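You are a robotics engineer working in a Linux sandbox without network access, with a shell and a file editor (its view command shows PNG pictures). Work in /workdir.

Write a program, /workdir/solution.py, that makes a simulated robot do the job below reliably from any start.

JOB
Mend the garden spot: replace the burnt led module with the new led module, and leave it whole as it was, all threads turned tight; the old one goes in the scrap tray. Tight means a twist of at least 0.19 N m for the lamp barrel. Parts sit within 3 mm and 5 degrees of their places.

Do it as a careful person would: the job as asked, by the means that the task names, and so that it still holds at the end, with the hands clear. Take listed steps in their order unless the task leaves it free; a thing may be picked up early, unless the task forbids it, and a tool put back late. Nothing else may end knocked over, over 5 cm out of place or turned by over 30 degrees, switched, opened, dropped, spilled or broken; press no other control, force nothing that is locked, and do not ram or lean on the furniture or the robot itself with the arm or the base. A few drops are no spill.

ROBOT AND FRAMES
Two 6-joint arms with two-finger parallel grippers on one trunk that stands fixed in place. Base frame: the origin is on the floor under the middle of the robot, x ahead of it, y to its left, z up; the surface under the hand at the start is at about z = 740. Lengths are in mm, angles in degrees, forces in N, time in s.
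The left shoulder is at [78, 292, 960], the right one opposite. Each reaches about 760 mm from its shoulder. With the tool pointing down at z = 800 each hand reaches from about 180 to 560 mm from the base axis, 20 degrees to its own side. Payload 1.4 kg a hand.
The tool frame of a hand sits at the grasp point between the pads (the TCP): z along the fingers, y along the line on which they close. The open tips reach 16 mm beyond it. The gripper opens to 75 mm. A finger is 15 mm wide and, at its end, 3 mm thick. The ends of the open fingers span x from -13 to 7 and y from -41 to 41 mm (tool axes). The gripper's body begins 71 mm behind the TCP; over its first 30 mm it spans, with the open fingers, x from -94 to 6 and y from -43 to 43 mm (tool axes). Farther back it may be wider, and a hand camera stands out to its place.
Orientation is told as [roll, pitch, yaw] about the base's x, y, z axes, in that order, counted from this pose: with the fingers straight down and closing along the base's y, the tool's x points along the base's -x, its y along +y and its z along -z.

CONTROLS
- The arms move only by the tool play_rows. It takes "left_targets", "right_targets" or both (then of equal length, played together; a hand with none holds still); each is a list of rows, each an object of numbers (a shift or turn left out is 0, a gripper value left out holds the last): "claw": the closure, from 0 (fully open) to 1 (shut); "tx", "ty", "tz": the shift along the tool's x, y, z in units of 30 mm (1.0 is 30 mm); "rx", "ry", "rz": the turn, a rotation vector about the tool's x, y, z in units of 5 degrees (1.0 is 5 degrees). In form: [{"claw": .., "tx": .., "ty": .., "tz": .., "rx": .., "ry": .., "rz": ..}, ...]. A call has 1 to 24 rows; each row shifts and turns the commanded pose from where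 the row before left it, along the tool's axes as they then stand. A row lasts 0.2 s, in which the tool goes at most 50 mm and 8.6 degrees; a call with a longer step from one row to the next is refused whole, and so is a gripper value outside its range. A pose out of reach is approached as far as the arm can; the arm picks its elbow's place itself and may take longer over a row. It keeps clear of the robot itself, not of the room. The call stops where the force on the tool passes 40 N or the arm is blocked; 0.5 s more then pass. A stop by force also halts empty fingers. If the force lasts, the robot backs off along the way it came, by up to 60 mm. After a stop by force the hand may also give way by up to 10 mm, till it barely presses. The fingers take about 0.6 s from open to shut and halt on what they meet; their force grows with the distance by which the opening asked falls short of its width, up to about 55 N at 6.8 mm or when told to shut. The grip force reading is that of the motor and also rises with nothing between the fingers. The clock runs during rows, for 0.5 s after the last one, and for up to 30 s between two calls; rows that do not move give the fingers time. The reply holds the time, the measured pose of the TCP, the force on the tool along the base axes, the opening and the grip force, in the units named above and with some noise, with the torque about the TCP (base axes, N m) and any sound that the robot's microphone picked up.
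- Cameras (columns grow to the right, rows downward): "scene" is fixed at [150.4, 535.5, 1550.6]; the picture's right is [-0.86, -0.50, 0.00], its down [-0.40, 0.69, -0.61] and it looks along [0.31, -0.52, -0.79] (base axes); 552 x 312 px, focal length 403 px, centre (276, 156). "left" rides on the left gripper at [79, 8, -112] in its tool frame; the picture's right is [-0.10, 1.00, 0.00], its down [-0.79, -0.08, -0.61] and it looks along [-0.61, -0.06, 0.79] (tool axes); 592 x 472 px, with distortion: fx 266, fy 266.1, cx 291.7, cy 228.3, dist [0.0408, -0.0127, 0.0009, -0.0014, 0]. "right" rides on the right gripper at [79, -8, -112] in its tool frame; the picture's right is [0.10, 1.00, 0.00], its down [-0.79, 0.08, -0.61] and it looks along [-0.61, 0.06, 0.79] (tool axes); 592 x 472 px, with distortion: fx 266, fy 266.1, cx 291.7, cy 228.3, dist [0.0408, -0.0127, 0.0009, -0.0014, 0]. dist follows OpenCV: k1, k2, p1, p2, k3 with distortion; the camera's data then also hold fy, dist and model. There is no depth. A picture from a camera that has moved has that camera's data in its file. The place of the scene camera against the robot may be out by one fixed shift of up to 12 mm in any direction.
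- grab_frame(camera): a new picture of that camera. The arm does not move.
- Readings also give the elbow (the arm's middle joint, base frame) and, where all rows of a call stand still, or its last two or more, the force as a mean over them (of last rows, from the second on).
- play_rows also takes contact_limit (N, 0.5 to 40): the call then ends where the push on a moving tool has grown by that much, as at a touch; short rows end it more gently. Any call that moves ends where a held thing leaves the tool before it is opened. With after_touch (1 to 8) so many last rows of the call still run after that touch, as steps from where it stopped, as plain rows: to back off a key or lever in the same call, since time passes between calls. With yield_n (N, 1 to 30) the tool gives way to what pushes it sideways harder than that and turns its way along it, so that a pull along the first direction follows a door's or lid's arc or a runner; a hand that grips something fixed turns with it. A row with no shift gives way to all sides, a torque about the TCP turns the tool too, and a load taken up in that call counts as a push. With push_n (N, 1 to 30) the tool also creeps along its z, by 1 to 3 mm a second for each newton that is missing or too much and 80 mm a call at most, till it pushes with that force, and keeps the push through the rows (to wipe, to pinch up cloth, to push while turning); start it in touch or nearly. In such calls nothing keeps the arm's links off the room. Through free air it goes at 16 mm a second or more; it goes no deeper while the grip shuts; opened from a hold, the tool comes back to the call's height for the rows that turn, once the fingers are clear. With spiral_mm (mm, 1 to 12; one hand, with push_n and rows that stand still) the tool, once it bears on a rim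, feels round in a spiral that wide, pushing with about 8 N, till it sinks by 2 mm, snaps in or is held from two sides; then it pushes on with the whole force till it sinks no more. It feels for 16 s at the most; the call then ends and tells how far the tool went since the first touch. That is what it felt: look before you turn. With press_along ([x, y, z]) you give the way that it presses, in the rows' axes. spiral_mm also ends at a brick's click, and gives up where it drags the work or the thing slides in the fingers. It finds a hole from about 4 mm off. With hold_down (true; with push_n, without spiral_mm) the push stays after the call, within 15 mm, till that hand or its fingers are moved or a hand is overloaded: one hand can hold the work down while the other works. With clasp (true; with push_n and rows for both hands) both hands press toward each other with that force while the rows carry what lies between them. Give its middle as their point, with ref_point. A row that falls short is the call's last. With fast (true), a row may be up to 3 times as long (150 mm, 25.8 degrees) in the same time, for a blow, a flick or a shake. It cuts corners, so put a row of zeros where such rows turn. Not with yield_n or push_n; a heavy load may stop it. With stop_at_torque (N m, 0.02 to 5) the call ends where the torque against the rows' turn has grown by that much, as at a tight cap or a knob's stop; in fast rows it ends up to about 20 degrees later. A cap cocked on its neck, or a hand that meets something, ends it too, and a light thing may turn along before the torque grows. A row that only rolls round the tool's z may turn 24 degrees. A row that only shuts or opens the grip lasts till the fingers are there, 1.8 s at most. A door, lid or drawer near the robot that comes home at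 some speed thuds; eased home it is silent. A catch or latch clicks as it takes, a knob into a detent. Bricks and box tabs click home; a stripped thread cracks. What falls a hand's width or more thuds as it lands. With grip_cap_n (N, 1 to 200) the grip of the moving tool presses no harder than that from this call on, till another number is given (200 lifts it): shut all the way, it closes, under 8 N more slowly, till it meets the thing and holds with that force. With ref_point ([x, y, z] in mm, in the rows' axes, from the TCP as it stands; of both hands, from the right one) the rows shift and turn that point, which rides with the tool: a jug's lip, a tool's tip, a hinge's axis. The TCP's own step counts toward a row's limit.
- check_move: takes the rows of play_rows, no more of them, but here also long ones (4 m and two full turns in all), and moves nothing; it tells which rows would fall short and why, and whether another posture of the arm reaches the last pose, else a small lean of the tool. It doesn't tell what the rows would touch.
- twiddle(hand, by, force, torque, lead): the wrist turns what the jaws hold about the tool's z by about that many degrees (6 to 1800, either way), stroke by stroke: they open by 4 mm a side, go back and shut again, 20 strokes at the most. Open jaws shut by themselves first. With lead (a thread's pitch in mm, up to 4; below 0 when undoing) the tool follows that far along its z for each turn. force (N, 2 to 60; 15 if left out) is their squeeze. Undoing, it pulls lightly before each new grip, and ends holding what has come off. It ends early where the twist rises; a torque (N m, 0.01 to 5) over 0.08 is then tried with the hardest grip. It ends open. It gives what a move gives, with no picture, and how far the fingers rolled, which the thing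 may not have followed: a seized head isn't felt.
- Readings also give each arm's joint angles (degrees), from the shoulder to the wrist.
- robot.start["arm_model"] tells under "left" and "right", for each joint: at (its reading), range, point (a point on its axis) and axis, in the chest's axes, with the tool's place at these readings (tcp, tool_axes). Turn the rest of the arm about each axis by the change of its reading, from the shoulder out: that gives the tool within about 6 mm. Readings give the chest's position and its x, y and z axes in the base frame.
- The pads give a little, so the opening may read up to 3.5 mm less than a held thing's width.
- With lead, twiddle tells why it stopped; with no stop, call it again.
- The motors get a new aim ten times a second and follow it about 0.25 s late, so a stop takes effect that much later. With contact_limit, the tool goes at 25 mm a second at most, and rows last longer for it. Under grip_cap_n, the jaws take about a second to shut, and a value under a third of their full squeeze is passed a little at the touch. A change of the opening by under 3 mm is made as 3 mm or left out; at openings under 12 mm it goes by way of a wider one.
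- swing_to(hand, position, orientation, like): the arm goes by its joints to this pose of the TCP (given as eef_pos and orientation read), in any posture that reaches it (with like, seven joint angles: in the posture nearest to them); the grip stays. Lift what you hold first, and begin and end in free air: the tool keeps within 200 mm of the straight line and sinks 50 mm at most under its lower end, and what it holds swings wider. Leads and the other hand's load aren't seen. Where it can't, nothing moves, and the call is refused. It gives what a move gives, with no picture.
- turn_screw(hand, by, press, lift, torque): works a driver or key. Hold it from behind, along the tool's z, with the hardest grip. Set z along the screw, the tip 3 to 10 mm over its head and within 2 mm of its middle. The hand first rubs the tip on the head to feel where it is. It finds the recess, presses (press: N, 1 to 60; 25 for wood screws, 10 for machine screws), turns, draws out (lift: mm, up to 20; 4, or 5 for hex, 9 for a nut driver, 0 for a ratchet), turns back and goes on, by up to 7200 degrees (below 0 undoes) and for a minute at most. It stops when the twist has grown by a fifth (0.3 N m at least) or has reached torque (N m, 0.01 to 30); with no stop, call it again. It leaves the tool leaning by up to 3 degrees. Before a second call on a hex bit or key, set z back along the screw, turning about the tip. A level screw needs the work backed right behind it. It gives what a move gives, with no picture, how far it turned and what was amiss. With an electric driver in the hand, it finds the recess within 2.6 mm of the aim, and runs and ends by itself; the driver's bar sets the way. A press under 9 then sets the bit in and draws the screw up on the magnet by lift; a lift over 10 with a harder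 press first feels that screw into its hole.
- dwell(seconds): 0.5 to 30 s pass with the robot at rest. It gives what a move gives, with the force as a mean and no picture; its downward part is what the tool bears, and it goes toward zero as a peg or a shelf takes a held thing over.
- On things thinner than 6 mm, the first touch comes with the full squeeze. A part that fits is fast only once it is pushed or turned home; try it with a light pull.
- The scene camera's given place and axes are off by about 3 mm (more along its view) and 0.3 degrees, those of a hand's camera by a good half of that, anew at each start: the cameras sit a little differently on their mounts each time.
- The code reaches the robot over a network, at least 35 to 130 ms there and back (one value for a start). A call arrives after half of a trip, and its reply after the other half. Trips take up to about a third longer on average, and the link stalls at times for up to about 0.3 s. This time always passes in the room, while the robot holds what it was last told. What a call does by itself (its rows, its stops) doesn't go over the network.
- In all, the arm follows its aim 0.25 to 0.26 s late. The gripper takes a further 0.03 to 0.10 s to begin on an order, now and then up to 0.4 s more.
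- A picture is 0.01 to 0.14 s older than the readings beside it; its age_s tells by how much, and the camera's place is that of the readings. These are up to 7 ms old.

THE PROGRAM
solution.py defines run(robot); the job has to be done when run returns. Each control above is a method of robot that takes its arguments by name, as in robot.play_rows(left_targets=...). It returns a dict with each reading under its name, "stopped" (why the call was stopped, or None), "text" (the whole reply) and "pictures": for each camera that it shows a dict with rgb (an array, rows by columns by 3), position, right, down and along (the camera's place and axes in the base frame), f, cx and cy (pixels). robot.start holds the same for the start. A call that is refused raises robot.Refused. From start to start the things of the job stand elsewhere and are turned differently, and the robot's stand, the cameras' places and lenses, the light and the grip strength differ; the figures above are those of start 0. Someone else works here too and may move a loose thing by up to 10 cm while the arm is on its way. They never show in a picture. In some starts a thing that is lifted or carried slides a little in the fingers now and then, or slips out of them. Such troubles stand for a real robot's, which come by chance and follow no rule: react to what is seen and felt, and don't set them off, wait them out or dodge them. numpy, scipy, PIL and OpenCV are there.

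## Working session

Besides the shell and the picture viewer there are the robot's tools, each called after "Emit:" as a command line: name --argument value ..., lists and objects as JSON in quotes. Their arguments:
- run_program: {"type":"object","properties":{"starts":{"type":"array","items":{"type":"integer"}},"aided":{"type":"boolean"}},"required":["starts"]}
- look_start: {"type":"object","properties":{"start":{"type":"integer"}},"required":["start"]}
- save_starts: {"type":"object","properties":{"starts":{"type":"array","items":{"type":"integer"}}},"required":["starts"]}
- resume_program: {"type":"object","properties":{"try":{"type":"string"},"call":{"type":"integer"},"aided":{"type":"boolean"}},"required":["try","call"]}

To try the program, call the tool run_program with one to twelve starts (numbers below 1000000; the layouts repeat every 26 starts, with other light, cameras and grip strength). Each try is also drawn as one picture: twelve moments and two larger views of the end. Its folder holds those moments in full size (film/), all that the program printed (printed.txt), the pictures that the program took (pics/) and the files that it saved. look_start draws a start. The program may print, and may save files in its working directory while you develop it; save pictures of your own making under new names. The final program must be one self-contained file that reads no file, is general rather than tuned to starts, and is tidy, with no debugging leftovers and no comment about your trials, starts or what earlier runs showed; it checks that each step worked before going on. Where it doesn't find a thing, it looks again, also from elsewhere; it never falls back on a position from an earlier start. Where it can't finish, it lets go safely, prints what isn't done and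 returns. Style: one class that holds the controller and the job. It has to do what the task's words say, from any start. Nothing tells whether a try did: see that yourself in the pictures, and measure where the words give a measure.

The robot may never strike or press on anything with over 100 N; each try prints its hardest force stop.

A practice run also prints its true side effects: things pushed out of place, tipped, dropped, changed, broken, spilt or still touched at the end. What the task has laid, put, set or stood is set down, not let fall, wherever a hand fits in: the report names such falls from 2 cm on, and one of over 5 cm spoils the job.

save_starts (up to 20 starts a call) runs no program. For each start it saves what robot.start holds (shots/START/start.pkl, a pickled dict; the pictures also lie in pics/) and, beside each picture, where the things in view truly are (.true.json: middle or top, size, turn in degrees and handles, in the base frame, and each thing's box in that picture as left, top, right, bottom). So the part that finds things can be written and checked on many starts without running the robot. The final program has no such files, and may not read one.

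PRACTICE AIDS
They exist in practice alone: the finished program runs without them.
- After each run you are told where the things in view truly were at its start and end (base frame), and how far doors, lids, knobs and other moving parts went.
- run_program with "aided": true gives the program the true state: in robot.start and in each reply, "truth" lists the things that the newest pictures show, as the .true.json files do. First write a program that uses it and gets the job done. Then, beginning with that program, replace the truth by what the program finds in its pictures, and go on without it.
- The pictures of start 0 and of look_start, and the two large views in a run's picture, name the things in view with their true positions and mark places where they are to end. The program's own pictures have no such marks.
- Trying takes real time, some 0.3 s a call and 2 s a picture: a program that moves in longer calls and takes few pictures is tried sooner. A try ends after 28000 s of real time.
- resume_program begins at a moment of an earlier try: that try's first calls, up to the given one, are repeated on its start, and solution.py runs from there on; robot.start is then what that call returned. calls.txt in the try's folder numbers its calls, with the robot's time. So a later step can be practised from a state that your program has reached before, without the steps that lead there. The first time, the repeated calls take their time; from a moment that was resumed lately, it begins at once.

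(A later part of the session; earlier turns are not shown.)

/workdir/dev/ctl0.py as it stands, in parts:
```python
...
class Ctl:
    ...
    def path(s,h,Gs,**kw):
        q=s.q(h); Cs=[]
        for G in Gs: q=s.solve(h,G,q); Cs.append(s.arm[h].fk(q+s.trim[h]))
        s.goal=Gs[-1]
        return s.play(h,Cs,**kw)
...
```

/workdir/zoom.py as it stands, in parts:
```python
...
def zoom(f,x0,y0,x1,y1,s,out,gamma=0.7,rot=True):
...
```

```bash
cd /workdir; ls; ls dev runs; wc -l dev/*.py; cat dev/lib0.py
```

```text
dev
mont.py
pics
runs
shots
solution.py
start0
zoom.py
dev:
__pycache__
a1.py
a2.py
a3.py
a4.py
a5.py
a6.py
ctl0.py
e1.py
e2.py
e3.py
e4.py
e5.py
e6.py
e7.py
fit7.pkl
lib0.py
libc.py
libv.py
plot.py
vis0.py

runs:
002_start1
004_start3
005_start3
006_start3
007_start3
008_start3
009_start3
010_start3
011_start3
012_start3
013_start3
    7 dev/a1.py
   28 dev/a2.py
   18 dev/a3.py
   18 dev/a4.py
   34 dev/a5.py
    4 dev/a6.py
   78 dev/ctl0.py
   18 dev/e1.py
   14 dev/e2.py
   13 dev/e3.py
   25 dev/e4.py
   22 dev/e5.py
   22 dev/e6.py
   16 dev/e7.py
   59 dev/lib0.py
  275 dev/libc.py
  196 dev/libv.py
   12 dev/plot.py
  138 dev/vis0.py
  997 total
import numpy as np, pickle, time
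from scipy.spatial.transform import Rotation as Rot
DOWN = np.diag([-1.,1,-1])
def rv(v): return Rot.from_rotvec(v).as_matrix()
def logm(R): return Rot.from_matrix(R).as_rotvec()
def pose(p, R):
    T=np.eye(4); T[:3,:3]=R; T[:3,3]=p; return T
def rpy(o): return Rot.from_euler('xyz',o,degrees=True).as_matrix()@DOWN
def torpy(R): return Rot.from_matrix(R@DOWN).as_euler('xyz',degrees=True)
inv=np.linalg.inv
class Arm:
    def __init__(s,start,h):
        m=start['arm_model'][h]; k=[0,1,3,4,5,6]
        s.q0=np.radians(np.array(m['at'])[k]); s.pt=np.array(m['point'])[k]+[0,0,960]; s.ax=np.array(m['axis'],float)[k]
        s.ax/=np.linalg.norm(s.ax,axis=1)[:,None]
        s.rng=np.radians(np.array(m['range'])[k])
        s.T0=pose(np.array(m['tcp'])+[0,0,960], Rot.from_matrix(np.array(m['tool_axes']).T).as_matrix())
    def fk(s,q,jac=False):
        T=np.eye(4); A=[];P=[]
        for a,p,d in zip(s.ax,s.pt,q-s.q0):
            A.append(T[:3,:3]@a); P.append(T[:3,:3]@p+T[:3,3])
            R=rv(a*d); T=T@pose(p-R@p,R)
        T=T@s.T0
        if jac:
            A=np.array(A);P=np.array(P)
            return T,np.vstack([np.cross(A,T[:3,3]-P).T,A.T])
        return T
    def ik(s,G,q):
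        q=q.copy()
        for i in range(50):
            T,J=s.fk(q,True); e=np.r_[G[:3,3]-T[:3,3],logm(G[:3,:3]@T[:3,:3].T)]
            d=np.linalg.solve(J,e); d*=min(1,0.3/max(1e-9,abs(d).max())); q+=d
            if abs(d).max()<1e-7: break
        return q
class Log:
    def __init__(s,robot):
        s.r=robot; s.start=robot.start; s.Refused=robot.Refused; s.f=open('log.pkl','wb'); pickle.dump(('start',{},robot.start),s.f); s.n=0
    def __getattr__(s,name):
        def call(**kw):
            r=getattr(s.r,name)(**kw); s.n+=1
            pickle.dump((name,kw,r),s.f); s.f.flush(); return r
        return call
    def note(s,**kw):
        pickle.dump(('note',kw,{}),s.f); s.f.flush()
def load(path):
    out=[]
    with open(path,'rb') as f:
        while True:
            try: out.append(pickle.load(f))
            except EOFError: return out
def readpose(r,h): return pose(r[h+'_eef_pos'],rpy(r[h+'_orientation']))
def readq(r,h): return np.radians(np.array(r[h+'_joint angles'])[[0,1,3,4,5,6]])
def T1(r): return ' '.join('%s%s t%d y%d|'%(t['name'].split()[-1 if 'burnt' not in t['name'] else 0],[int(v) for v in t['centre']],t['tilt'],t['yaw']) for t in r.get('truth',[]) if 'centre' in t and 'tray' not in t['name'] and t['name']!='leaflet')
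def row(A,B,claw=None):
    D=inv(A)@B; t=D[:3,3]/30; w=np.degrees(logm(D[:3,:3]))/5
    d=dict(tx=t[0],ty=t[1],tz=t[2],rx=w[0],ry=w[1],rz=w[2]); d={k:float(v) for k,v in d.items()}
    if claw is not None: d['claw']=float(claw)
    return d
np.set_printoptions(precision=2,suppress=True,linewidth=200)
```

```bash
cd /workdir; cat dev/vis0.py; cat dev/ctl0.py; cat mont.py zoom.py
```

```text
import cv2
from scipy.ndimage import gaussian_filter1d
from scipy.spatial import ConvexHull
COLOUR = {
 'table':[(45,85,68),(170,170,158)], 'plate':[(135,135,130)], 'plate side':[(60,80,70)], 'clamp':[(155,130,45)],
 'screw':[(145,145,140)], 'body':[(60,62,62)], 'barrel top':[(115,75,45)], 'barrel':[(80,60,28)], 'louvre':[(25,25,25)],
 'hand':[(55,55,53)]}
def box(x,y0,y1): return np.array([[x,y0],[x,y1],[-x,y1],[-x,y0]],float)
def ring(r,x=0,y=0): return np.array([x,y,r],float)
def fixture(P):
    out=[(box(P['a'],-P['b'],P['b']),0,P['hp'],'plate','table'),(ring(P['rb']),P['hp'],P['hbody'],'body','body')]
    for s in (-1,1):
        out+=[(box(P['c'],*sorted([s*P['d1'],s*P['d2']])),P['hp'],P['hb'],'clamp','clamp'),(box(P['g'],*sorted([s*P['b'],s*P['k']])),0,P['ht'],'plate','table')]
        out+=[(ring(P['rs'],x,s*P['f']),P['hb'],P['hs'],'screw','screw') for x in (-P['e'],P['e'])]
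    return out
def barrel(P): return [(ring(P['R0']),52,P['zk'],'barrel','barrel'),(ring(P['R']),P['zk'],P['zc'],'barrel','barrel'),(ring(P['Rt']),P['zc']-.5,122,'barrel top','barrel top'),(ring(P['ri']),121.9,122.05,'louvre','louvre')]
P0={'a': 49.62, 'b': 74.74, 'hp': 11.92, 'c': 21.06, 'd1': 30.49, 'd2': 57.54, 'hb': 30.38, 'e': 11.0, 'f': 46.18, 'hs': 33.75, 'g': 12.03, 'k': 96.97, 'ht': 4.08, 'rs': 3.47, 'rb': 29.76, 'hbody': 52.0, 'R': 27.28, 'ri': 18.3, 'R0': 26.82, 'zk': 92.0, 'zc': 120.5, 'Rt': 26.66}
def project(pic,X):
    x,y=X[...,0]/X[...,2],X[...,1]/X[...,2]; k1,k2,p1,p2,k3=pic.get('dist',np.zeros(5)); r=np.minimum(x*x+y*y,3); g=1+r*(k1+r*(k2+r*k3))
    return np.stack([pic['f']*(x*g+2*p1*x*y+p2*(r+2*x*x))+pic['cx'],pic.get('fy',pic['f'])*(y*g+p1*(r+2*y*y)+2*p2*x*y)+pic['cy']],-1)
def apply(T,X): return X@T[:3,:3].T+T[:3,3]
def unit(v): return v/np.maximum(np.linalg.norm(v,axis=-1,keepdims=True),1e-12)
def twist(d): return pose(d[:3],rv(d[3:]))
def hit_planes(o,D,N,d):
    den=D@N.T; num=-(N@o+d); t=num/np.where(abs(den)<1e-9,1e-9,den)
    tin=np.where(den<0,t,-np.inf); return tin.max(1),np.where(den>=0,t,np.inf).min(1)
def hit_prism(o,D,outline,z0,z1):
    a0,a1=hit_planes(o,D,np.array([[0,0,1.],[0,0,-1]]),np.array([-z1,z0]))
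    if outline.ndim==1:
        c=o[:2]-outline[:2]; A=(D[:,:2]**2).sum(1)+1e-12; B=D[:,:2]@c; disc=B*B-A*(c@c-outline[2]**2); s=np.sqrt(np.maximum(disc,0))
        b0=np.where(disc>0,(-B-s)/A,np.inf); b1=(-B+s)/A
    else:
        e=np.roll(outline,-1,0)-outline; N=np.c_[e[:,1],-e[:,0],np.zeros(len(e))]
        b0,b1=hit_planes(o,D,N,-(N[:,:2]*outline).sum(1))
    t=np.maximum(a0,b0)
    return np.where((t<np.minimum(a1,b1))&(t>0),t,np.inf),a0>b0
def hand_hulls(gap):
    g=gap/2; out=[]
    for s in (-1,1):
        out.append([(7,s*(g-.5),16),(-7,s*(g-.5),17),(7,s*(g+4),15),(7,s*g,-70),(-72,s*g,-70),(7,s*(g+28),-62),(-60,s*(g+20),-70)])
    out.append([(x,y,z) for x in (-90,9) for y in (-70,70) for z in (-170,-62)])
    return [ConvexHull(np.array(v,float)).equations for v in out]
def cast(bodies,hulls,mount,D):
    depth=np.full(len(D),np.inf); who=np.full((len(D),2),-1); mat=np.full(len(D),'table',dtype=object)
    for i,(T,prisms) in enumerate(bodies):
        o=inv(T)[:3,3]; Dl=D@T[:3,:3]
        for j,(outline,z0,z1,top,side) in enumerate(prisms):
            t,cap=hit_prism(o,Dl,outline,z0,z1); k=t<depth
            depth[k]=t[k]; who[k]=i,j; mat[k&cap]=top; mat[k&~cap]=side
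    for E in hulls:
        a,b=hit_planes(mount[:3,3],D@mount[:3,:3].T,E[:,:3],E[:,3]); k=(a<b)&(a>0)&(a<depth)
        depth[k]=a[k]; who[k]=-2; mat[k]='hand'
    return depth,who,mat
def contour(prism,eye,step):
    outline,z0,z1=prism[:3]
    if outline.ndim==1:
        n=max(10,int(2*np.pi*outline[2]/step)); a=np.arange(n)*2*np.pi/n
        xy=outline[:2]+outline[2]*np.c_[np.cos(a),np.sin(a)]; tan=np.c_[-np.sin(a),np.cos(a)]
        c=eye[:2]-outline[:2]; a=np.arctan2(c[1],c[0])+np.array([-1,1])*np.arccos(min(1,outline[2]/np.linalg.norm(c)))
        posts=outline[:2]+outline[2]*np.c_[np.cos(a),np.sin(a)]
    else:
        xy=[];tan=[]
        for p,q in zip(outline,np.roll(outline,-1,0)):
            n=max(1,int(np.linalg.norm(q-p)/step)); f=(np.arange(n)+1)/(n+1); xy.append(p+f[:,None]*(q-p)); tan.append(np.tile(unit(q-p),(n,1)))
        xy=np.vstack(xy);tan=np.vstack(tan);posts=outline
    n=int((z1-z0)/step)-1; zs=z0+(z1-z0)*(np.arange(max(n,0))+1)/(n+1 if n>0 else 1)
    X=[np.c_[xy,np.full(len(xy),z)] for z in ((z1,z0) if z1-z0>1 else (z1,))]; Tn=[np.c_[tan,np.zeros(len(xy))]]*len(X)
    X.append(np.array([[*p,z] for p in posts for z in zs]).reshape(-1,3)); Tn.append(np.tile([0,0,1.],(len(X[-1]),1)))
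    return np.vstack(X),np.vstack(Tn)
def visible_edges(pic,bodies,i,hulls,mount,step=2.5):
    T,prisms=bodies[i]; eye=inv(T)[:3,3]
    parts=[contour(p,eye,step) for p in prisms]
    X=np.vstack([p[0] for p in parts]); Tn=np.vstack([p[1] for p in parts]); J=np.concatenate([np.full(len(p[0]),j) for j,p in enumerate(parts)])
    Xc=apply(T,X); Tc=Tn@T[:3,:3].T; side=unit(np.cross(Xc,Tc))*Xc[:,2:]/pic['f']
    uv=project(pic,Xc); H,W=pic['rgb'].shape[:2]
    ok=(Xc[:,2]>20)&(uv[:,0]>5)&(uv[:,0]<W-6)&(uv[:,1]>5)&(uv[:,1]<H-6)
    idx=np.arange(len(X))[ok]; X,Tn,J,Xc,side=X[ok],Tn[ok],J[ok],Xc[ok],side[ok]; n=len(X)
    depth,who,mat=cast(bodies,hulls,mount,np.vstack([Xc+k*side for k in (0,-.3,.3,-2.5,2.5)]))
    depth=depth.reshape(5,n); who=who.reshape(5,n,2); mat=mat.reshape(5,n)
    own=(who[...,0]==i)&(who[...,1]==J)
    ok=(depth[0]>1-1./Xc[:,2])&(own[1]|own[2])&(mat[1]!=mat[2])&(mat[1]==mat[3])&(mat[2]==mat[4])
    return X[ok],Tn[ok],mat[1][ok],mat[2][ok],idx[ok]
WHITE=np.eye(3)-0.6/3
def contrast(a,b):
    out=[(np.log(np.add(q,12.))-np.log(np.add(p,12.)))@WHITE for p in COLOUR[a] for q in COLOUR[b]]
    return np.array((out*4)[:4])
def find_steps(pic,uv,nrm,want,reach):
    if 'img' not in pic: pic['img']=pic['rgb'].astype(np.float32)
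    s=np.arange(-reach-4,reach+4.01,.5); tan=nrm[:,::-1]*[1,-1]
    prof=0
    for k in (-1.3,0,1.3):
        g=((uv+k*tan)[:,None]+s[None,:,None]*nrm[:,None]).astype(np.float32)
        prof=prof+cv2.remap(pic['img'],g[...,0],g[...,1],cv2.INTER_LINEAR,borderMode=cv2.BORDER_REPLICATE)/3
    slope=gaussian_filter1d(prof,1.8,axis=1,order=1)*2
    level=gaussian_filter1d(prof,3,axis=1)+12
    change=(slope/level)@WHITE*3.5
    e=unit(want); along=np.einsum('nsc,nkc->nsk',change,e); best=along.argmax(2); size=along.max(2)
    cos=size/np.maximum(np.linalg.norm(change,axis=2),1e-6)
    full=np.take_along_axis(np.linalg.norm(want,axis=2),best,1)
    score=np.clip(size/(0.6*full+0.02),0,1.3)*np.clip((cos-.45)/.35,0,1)
    mag=np.linalg.norm(slope@WHITE,axis=2)
    a,b,c=mag[:,:-2],mag[:,1:-1],mag[:,2:]
    peak=(b>=a)&(b>c)&(abs(s[1:-1])<=reach)&(score[:,1:-1]>.2)
    at=s[1:-1]+.25*(a-c)/np.minimum(a-2*b+c,-1e-9)
    return np.where(peak,at,0),np.where(peak,score[:,1:-1],0)
def measure(pic,T,X,Tn,A,B,reach):
    Xc=apply(T,X); Tc=Tn@T[:3,:3].T; uv=project(pic,Xc); t=unit(project(pic,Xc+.1*Tc)-uv); nrm=t[:,::-1]*[1,-1]
    nrm*=np.sign(((project(pic,Xc+.1*unit(np.cross(Xc,Tc)))-uv)*nrm).sum(1))[:,None]
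    table={k:contrast(*k) for k in set(zip(A,B))}
    at,score=find_steps(pic,uv,nrm,np.array([table[k] for k in zip(A,B)]),reach)
    return uv,nrm,at,score
def track(pic,bodies,i,hulls,mount,spread,reaches=(12,6,3)):
    bodies=list(bodies); T0,prisms=bodies[i]; d=np.zeros(6); spread=np.array(spread,float); info=np.diag(1/spread**2)
    for reach in reaches:
        T=T0@twist(d); bodies[i]=T,prisms
        X,Tn,A,B,Jp=visible_edges(pic,bodies,i,hulls,mount)
        if len(X)<12: return dict(T=T,share=0,n=0)
        uv,nrm,at,score=measure(pic,T,X,Tn,A,B,reach)
        eps=np.diag([1e-2]*3+[1e-4]*3)
        J=np.stack([((project(pic,apply(T0@twist(d+e),X))-uv)*nrm).sum(1)/e.sum() for e in eps],1)
        step=np.zeros(6)
        for sig in np.geomspace(reach/2,max(.6,reach/8),8):
            r=at-(J@step)[:,None]; w=score*np.exp(-.5*(r/sig)**2); k=w.argmax(1)[:,None]
            w=np.take_along_axis(w,k,1)[:,0]; z=np.take_along_axis(at,k,1)[:,0]; wt=w/(w+.15)/(1+sig)**2
            Hm=(J.T*wt)@J+info; step=np.linalg.solve(Hm,(J.T*wt)@z-info@d)
        d=d+step
    res=z-J@step; good=(w>.05)&(abs(res)<1.2)
    return dict(T=T0@twist(d),share=good.mean(),n=good.sum(),cov=inv(Hm),X=X,Tn=Tn,A=A,B=B,J=Jp,uv=uv,nrm=nrm,z=z,res=res,good=good,w=w)
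def campose(p): return pose(p['position'],Rot.from_matrix(np.array([p['right'],p['down'],p['along']]).T).as_matrix())
def draw(pic,fits,s=3,crop=None):
    im=cv2.resize((255*(pic['rgb'][...,::-1]/255.)**.7).astype(np.uint8),None,fx=s,fy=s,interpolation=cv2.INTER_CUBIC)
    for f in fits:
        if 'X' not in f: continue
        for (u,v),g in zip(project(pic,apply(f['T'],f['X'])),f['good']):
            cv2.circle(im,(int((u+.5)*s),int((v+.5)*s)),1,(255,255,0) if g else (0,0,255),-1)
    im=im[::-1,::-1]
    if crop: im=im[crop[1]*s:crop[3]*s,crop[0]*s:crop[2]*s]
    return im
from scipy.optimize import least_squares
class Ctl:
    def __init__(s,robot,O):
        s.r=robot; st=robot.start; s.last=st; s.O=O
        s.arm={h:Arm(st,h) for h in ('left','right')}
        s.cmd={h:readpose(st,h) for h in s.arm}; s.x={h:np.zeros(12) for h in s.arm}; s.obs={h:[] for h in s.arm}
        s.M0={h:inv(readpose(st,h))@campose(st['pictures'][h]) for h in s.arm}
        s.trim={h:np.zeros(6) for h in s.arm}; s.local={h:np.eye(4) for h in s.arm}
    def q(s,h): return s.arm[h].ik(readpose(s.last,h),readq(s.last,h))
    def model(s,h,q,x=None):
        x=s.x[h] if x is None else x
        G=s.arm[h].fk(q+x[:6]); G[:3,3]+=x[9:12]; return G
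    def mount(s,h,x=None):
        x=s.x[h] if x is None else x
        return pose(x[6:9],np.eye(3))@s.M0[h]
    def true(s,h): return s.model(h,s.q(h))@s.local[h]
    def solve(s,h,G,q):
        G=G@inv(s.local[h]); G[:3,3]-=s.x[h][9:12]
        return s.arm[h].ik(G,q+s.x[h][:6])-s.x[h][:6]
    def swing(s,h,G):
        C=s.arm[h].fk(s.solve(h,G,s.q(h)))
        s.last=s.r.swing_to(hand=h,position=C[:3,3].tolist(),orientation=torpy(C[:3,:3]).tolist()); s.cmd[h]=C; s.trim[h]=np.zeros(6); s.goal=G
        s.last=s.r.dwell(seconds=.5)
    def play(s,h,Cs,claw=None,**kw):
        for i in range(0,len(Cs),24):
            rows=[]
            for C in Cs[i:i+24]: rows.append(row(s.cmd[h],C,claw)); s.cmd[h]=C
            s.last=s.r.play_rows(**{h+'_targets':rows},**kw)
            if s.last['stopped']:
                print('STOP',s.last['stopped']); s.cmd[h]=readpose(s.last,h); s.trim[h]=np.zeros(6); break
        return s.last
    def path(s,h,Gs,**kw):
        q=s.q(h); Cs=[]
        for G in Gs: q=s.solve(h,G,q); Cs.append(s.arm[h].fk(q+s.trim[h]))
        s.goal=Gs[-1]
        return s.play(h,Cs,**kw)
    def move(s,h,G,step=15,**kw):
        A=s.true(h); w=logm(G[:3,:3]@A[:3,:3].T); d=G[:3,3]-A[:3,3]
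        n=int(max(np.linalg.norm(d)/step,np.degrees(np.linalg.norm(w))/4))+1
        return s.path(h,[pose(A[:3,3]+d*f,rv(w*f)@A[:3,:3]) for f in (np.arange(n)+1)/n],**kw)
    def err(s,h,G):
        A=s.true(h); return np.r_[A[:3,3]-G[:3,3],np.degrees(logm(A[:3,:3]@G[:3,:3].T))]
    def settle(s,h,G,tol=.8,n=8):
        for i in range(n):
            e=s.err(h,G)
            if np.linalg.norm(e[:3])<tol and np.linalg.norm(e[3:])<.8: break
            q=s.q(h); s.trim[h]+=.45*(s.solve(h,G,q)-q); s.path(h,[G])
        print('  settled',i,s.err(h,G))
    def grip(s,h,claw,**kw):
        s.last=s.r.play_rows(**{h+'_targets':[{'claw':claw}]+[{}]*3},**kw); print('grip',s.last[h+'_finger_gap'],s.last[h+'_grasp_force'],s.last[h+'_contact_force'])
    def see(s,h,prisms,others=(),wide=False):
        p=s.r.grab_frame(camera=h)['pictures'][h]; M=s.mount(h); R=s.true(h); best=None; hulls=hand_hulls(s.last[h+'_finger_gap'])
        for pit,yaw in ([(a,b) for a in (-5,0,5) for b in (-4,0,4)] if wide else [(0,0)]):
            G=R@twist(np.r_[0,0,0,0,np.radians(pit),np.radians(yaw)])
            f=track(p,[(inv(G@M)@s.O,prisms)]+[(inv(M)@T,pr) for T,pr in others],0,hulls,M,[20,20,20,.1,.1,.1],(24,12,6,3,3) if wide else (10,5,3))
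            if best is None or f['n']>best['n']: best=f
        C=s.O@inv(best['T']); q=s.q(h)
        s.r.note(kind='see',h=h,q=q,T=best['T'],n=best['n'],M=M,gap=s.last[h+'_finger_gap'])
        G=C@inv(M); print('see',s.r.n,h,best['n'],round(best['share'],2),G[:3,3],'surprise',G[:3,3]-R[:3,3],np.degrees(logm(G[:3,:3]@R[:3,:3].T)))
        if best['share']<.5: return p
        s.obs[h].append((q,C))
        def res(x):
            out=[x[:6]/np.radians([1,1,1,4,3,3]),x[6:9]/1,x[9:]/15]
            for q,C in s.obs[h]:
                E=inv(s.model(h,q,x))@C@inv(s.mount(h,x)); out.append(np.r_[E[:3,3]/.6,np.degrees(logm(E[:3,:3]))/.2])
            return np.concatenate(out)
        s.x[h]=least_squares(res,s.x[h]).x; s.local[h]=inv(s.model(h,q))@C@inv(s.mount(h))
        return p
def tool(p,yaw,pitch=0): return pose(p,rpy([0,pitch,yaw]))
def report(r,h): print(r['clock'],r[h+'_eef_pos'],r[h+'_orientation'],'F',r[h+'_contact_force'],'T',r[h+'_torque'],r[h+'_finger_gap'],r[h+'_grasp_force'],r['stopped'],[l for l in r['text'].split('\n') if not l.startswith(('left_','right_','chest','clock','truth'))])
def truth(r): print([(t['name'],t['centre'],t['size'],t['yaw'],t['tilt'],t['foot_top_z']) for t in r.get('truth',[]) if 'centre' in t and 'tray' not in t['name'] and t['name']!='leaflet'])

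def save(s,name): pickle.dump({k:v for k,v in s.__dict__.items() if k not in('r','last')},open(name,'wb'))
def restore(robot,name):
    s=Ctl.__new__(Ctl); s.__dict__.update(pickle.load(open(name,'rb'))); s.r=robot; s.last=robot.start; return s

def truth(r): print('   ',T1(r))
def report(r,h): print(r['clock'],r[h+'_eef_pos'],'F',r[h+'_contact_force'],'T',r[h+'_torque'],r[h+'_finger_gap'],r[h+'_grasp_force'],r['stopped'],[l for l in r['text'].split('\n') if not l.startswith(('left','right','chest','clock','truth'))])
import sys
from PIL import Image, ImageDraw
def mont(files,out,cols=3,scale=1,rot=False,crop=None):
    ims=[]
    for f in files:
        im=Image.open(f).convert('RGB')
        if crop: im=im.crop(crop)
        if rot: im=im.rotate(180)
        im=im.resize((int(im.width*scale),int(im.height*scale)),Image.LANCZOS)
        ImageDraw.Draw(im).text((3,3),'/'.join(f.split('/')[-3::2]),fill=(255,255,0))
        ims.append(im)
    w=max(i.width for i in ims);h=max(i.height for i in ims)
    rows=(len(ims)+cols-1)//cols
    W=Image.new('RGB',(w*min(cols,len(ims)),h*rows))
    for i,im in enumerate(ims): W.paste(im,((i%cols)*w,(i//cols)*h))
    W.save(out)
if __name__=='__main__':
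    import argparse
    a=argparse.ArgumentParser(); a.add_argument('files',nargs='+'); a.add_argument('-o',default='pics/m.png'); a.add_argument('-c',type=int,default=3); a.add_argument('-s',type=float,default=1); a.add_argument('-r',action='store_true'); a.add_argument('--crop',type=int,nargs=4)
    a=a.parse_args(); mont(a.files,a.o,a.c,a.s,a.r,a.crop)
import sys,cv2,numpy as np
def zoom(f,x0,y0,x1,y1,s,out,gamma=0.7,rot=True):
    im=cv2.imread(f) if isinstance(f,str) else f
    if rot: im=im[::-1,::-1]
    c=cv2.resize(im[y0:y1,x0:x1],None,fx=s,fy=s,interpolation=cv2.INTER_CUBIC)
    c=(255*(c/255.)**gamma).astype(np.uint8)
    for x in range((x0+9)//10*10,x1,10):
        X=int((x-x0+.5)*s); cv2.line(c,(X,0),(X,8),(0,255,255),1)
        if x%20==0: cv2.putText(c,str(x),(X-12,20),0,0.4,(0,255,255))
    for y in range((y0+9)//10*10,y1,10):
        Y=int((y-y0+.5)*s); cv2.line(c,(0,Y),(8,Y),(0,255,255),1)
        if y%20==0: cv2.putText(c,str(y),(10,Y+4),0,0.4,(0,255,255))
    if out: cv2.imwrite(out,c)
    return c
if __name__=='__main__':
    a=sys.argv; zoom(a[1],*map(int,a[2:7]),a[7] if len(a)>7 else 'pics/z.png')
```

```bash
cd /workdir; cat dev/e5.py dev/e6.py dev/e7.py; ls runs/013_start3/pics | head -80; P=runs/013_start3/pics; python mont.py -r -c 3 -s 0.8 $P/199_left.png $P/204_left.png $P/223_left.png $P/233_left.png $P/239_left.png $P/260_right.png
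```

```text
def run(robot):
    robot=Log(robot); c=[t['centre'] for t in robot.start['truth'] if t['name']=='lamp barrel'][0]; O=np.array([c[0],c[1],740.])
    s=Ctl(robot,pose(O,np.eye(3))); h='left'; whole=fixture(P0)+barrel(P0)
    s.swing('right',tool([300,-300,950],0))
    s.swing(h,tool(O+[-50,30,160],-30)); s.see(h,whole,wide=True)
    for d,yaw,pit in [([-40,-20,160],30,0),([-10,30,160],-80,0),([-20,10,155],-30,-20),([0,0,150],-30,0)]:
        s.swing(h,tool(O+d,yaw,pit)); s.see(h,whole)
    G=tool(O+[0,0,103],-30); s.move(h,G); s.see(h,whole); z=103; yaw=-30
    for i in range(7):
        s.path(h,[tool(O+[0,0,z],a) for a in np.linspace(yaw,-110,21)]); s.settle(h,s.goal,1,4)
        s.grip(h,1,grip_cap_n=20)
        r=s.path(h,[tool(O+[0,0,z],a) for a in np.linspace(-110,50,24)]); yaw=50; report(r,h); print(s.err(h,s.goal))
        s.grip(h,0); z+=.6
    s.path(h,[tool(O+[0,0,z],a) for a in np.linspace(yaw,-30,21)]); s.see(h,fixture(P0)); s.settle(h,s.goal)
    s.grip(h,1,grip_cap_n=20); s.see(h,fixture(P0)); save(s,'s1.pkl'); print('saved at',robot.n)
    for i in range(9):
        z+=9; r=s.move(h,tool(O+[0,0,z],-30),step=3); report(r,h); print(s.err(h,s.goal)); truth(robot.grab_frame(camera=h)); s.trim[h]+=.4*(s.solve(h,s.goal,s.q(h))-s.q(h))
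    s.move(h,tool(O+[-60,100,z],-30)); s.move(h,tool(O+[-100,120,70],-30)); r=s.move(h,tool(O+[-100,120,50],-30),step=3,contact_limit=6); report(r,h); s.grip(h,0); truth(robot.grab_frame(camera=h))
    s.move(h,tool(O+[-100,120,170],-30))
    for d,yaw,pit in [([-40,20,160],-30,0),([0,0,150],-30,0),([0,0,85],-30,0),([0,0,85],-30,-20)]:
        s.move(h,tool(O+d,yaw,pit)); s.see(h,fixture(P0))
    save(s,'s2.pkl'); print('saved at',robot.n); truth(robot.grab_frame(camera='scene'))
import sys; sys.path.insert(0,'/workdir/dev'); from libc import *
def run(robot):
    robot=Log(robot); s=restore(robot,'/workdir/runs/011_start3/s2.pkl'); O=s.O[:3,3]; h='left'; fx=fixture(P0)
    G=tool(O+[0,0,80],-30); s.move(h,G); s.settle(h,G); s.see(h,fx); s.settle(h,G,.6)
    s.grip(h,.35); s.grip(h,1,grip_cap_n=10); truth(robot.grab_frame(camera=h))
    for z in (88,96,110,130):
        r=s.move(h,tool(O+[0,0,z],-30),step=3); report(r,h); truth(robot.grab_frame(camera=h))
    s.move(h,tool(O+[-110,-20,130],-30)); s.move(h,tool(O+[-110,-20,40],-30)); s.see(h,fx); r=s.move(h,tool(O+[-110,-20,18],-30),step=3,contact_limit=6); report(r,h); s.grip(h,.3); s.grip(h,0); truth(robot.grab_frame(camera=h))
    s.move(h,tool(O+[-110,-20,130],-30))
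    for d,yaw,pit in [([-20,10,130],-30,0),([0,0,95],-30,0),([0,0,95],-30,-25),([0,0,95],10,10),([0,0,79],-30,0)]:
        s.move(h,tool(O+d,yaw,pit)); s.see(h,fx)
    print(robot.grab_frame(camera=h)['truth'])
    s.settle(h,s.goal,.6); save(s,'s3.pkl'); print('saved at',robot.n)
    s.grip(h,.5); s.grip(h,1,grip_cap_n=10); truth(robot.grab_frame(camera=h))
    for z in (84,90,110):
        r=s.move(h,tool(O+[0,0,z],-30),step=3); report(r,h); truth(robot.grab_frame(camera=h))
    s.move(h,tool(O+[-10,130,110],-30)); s.move(h,tool(O+[-10,130,35],-30)); r=s.move(h,tool(O+[-10,130,16],-30),step=3,contact_limit=6); report(r,h); s.grip(h,.4); truth(robot.grab_frame(camera=h));  s.move(h,tool(O+[-10,130,110],-30)); s.grip(h,0)
    for d,yaw,pit in [([-20,10,130],-30,0),([0,0,85],-30,0),([0,0,80],-30,-25),([0,0,85],10,10),([-25,12,55],-30,-35),([0,0,110],-30,0)]:
        s.move(h,tool(O+d+[0,0,25],yaw,pit)); 
        if d[2]>60: s.move(h,tool(O+d,yaw,pit))
        s.see(h,fx)
    save(s,'s4.pkl'); print('saved at',robot.n)
import sys; sys.path.insert(0,'/workdir/dev'); from libc import *
def run(robot):
    robot=Log(robot); s=restore(robot,'/workdir/runs/012_start3/s3.pkl'); O=s.O[:3,3]; h='left'; fx=fixture(P0)
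    G=tool(O+[0,0,83],-30); s.move(h,G); s.settle(h,G,.6)
    s.grip(h,.5); s.grip(h,1,grip_cap_n=10); truth(robot.grab_frame(camera=h))
    for z in (88,94,110):
        r=s.move(h,tool(O+[0,0,z],-30),step=3); report(r,h); truth(robot.grab_frame(camera=h))
    s.settle(h,s.goal); save(s,'s5.pkl'); print('saved at',robot.n)
    s.move(h,tool(O+[-10,150,110],-30)); s.move(h,tool(O+[-10,150,35],-30)); r=s.move(h,tool(O+[-10,150,21],-30),step=3,contact_limit=6); report(r,h); s.grip(h,.4); truth(robot.grab_frame(camera=h));  s.move(h,tool(O+[-10,150,110],-30)); s.grip(h,0)
    for d,yaw,pit in [([-20,10,130],-30,0),([0,0,85],-30,0),([0,0,80],-30,-25),([0,0,85],10,10),([-25,12,85],-30,-35),([0,0,110],-30,0)]:
        s.move(h,tool(O+d+[0,0,25],yaw,pit)); s.move(h,tool(O+d,yaw,pit))
        s.see(h,fx)
    save(s,'s4.pkl'); print('saved at',robot.n)
    s.move(h,tool(O+[0,0,130],-30)); B=np.array([308,212,740.]); s.move(h,tool(B+[0,0,130],-30)); s.move(h,tool(B+[0,0,51],-30)); s.settle(h,s.goal); s.grip(h,1,grip_cap_n=20); s.move(h,tool(B+[0,0,200],-30))
    s.move(h,tool([420,60,1020],-50,-70))
    s.swing('right',tool([420,-120,960],80,-50)); robot.grab_frame(camera='right'); s.swing('right',tool([440,-50,960],90,-50)); robot.grab_frame(camera='right')
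197_left.json
197_left.png
199_left.json
199_left.png
201_left.json
201_left.png
204_left.json
204_left.png
218_left.json
218_left.png
223_left.json
223_left.png
226_left.json
226_left.png
229_left.json
229_left.png
233_left.json
233_left.png
236_left.json
236_left.png
239_left.json
239_left.png
257_right.json
257_right.png
260_right.json
260_right.png
```

View /workdir/pics/m.png

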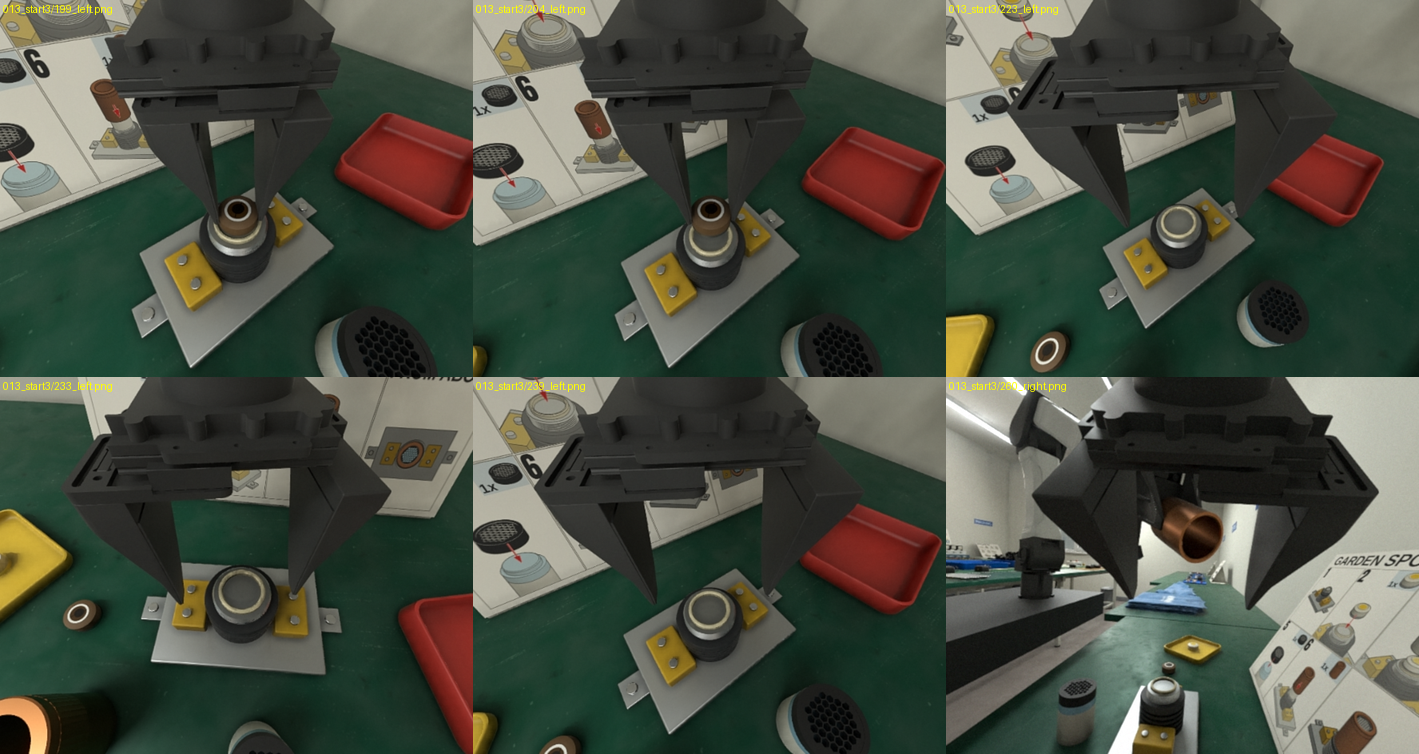

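```bash
cd /workdir; cat > /tmp/z.py <<'E'
import sys; sys.path.insert(0,'/workdir')
from zoom import *
P='runs/013_start3/pics/'
a=[zoom(P+'226_left.png',240,200,360,320,4,None),zoom(P+'229_left.png',240,200,360,320,4,None),zoom(P+'236_left.png',240,200,360,320,4,None)]
b=[zoom(P+'201_left.png',240,220,360,340,4,None),zoom(P+'260_right.png',250,140,370,260,4,None),zoom(P+'260_right.png',220,350,340,470,4,None)]
cv2.imwrite('pics/z.png',np.vstack([np.hstack(a),np.hstack(b)]))
E
python /tmp/z.py
```

```text
(no output)
```

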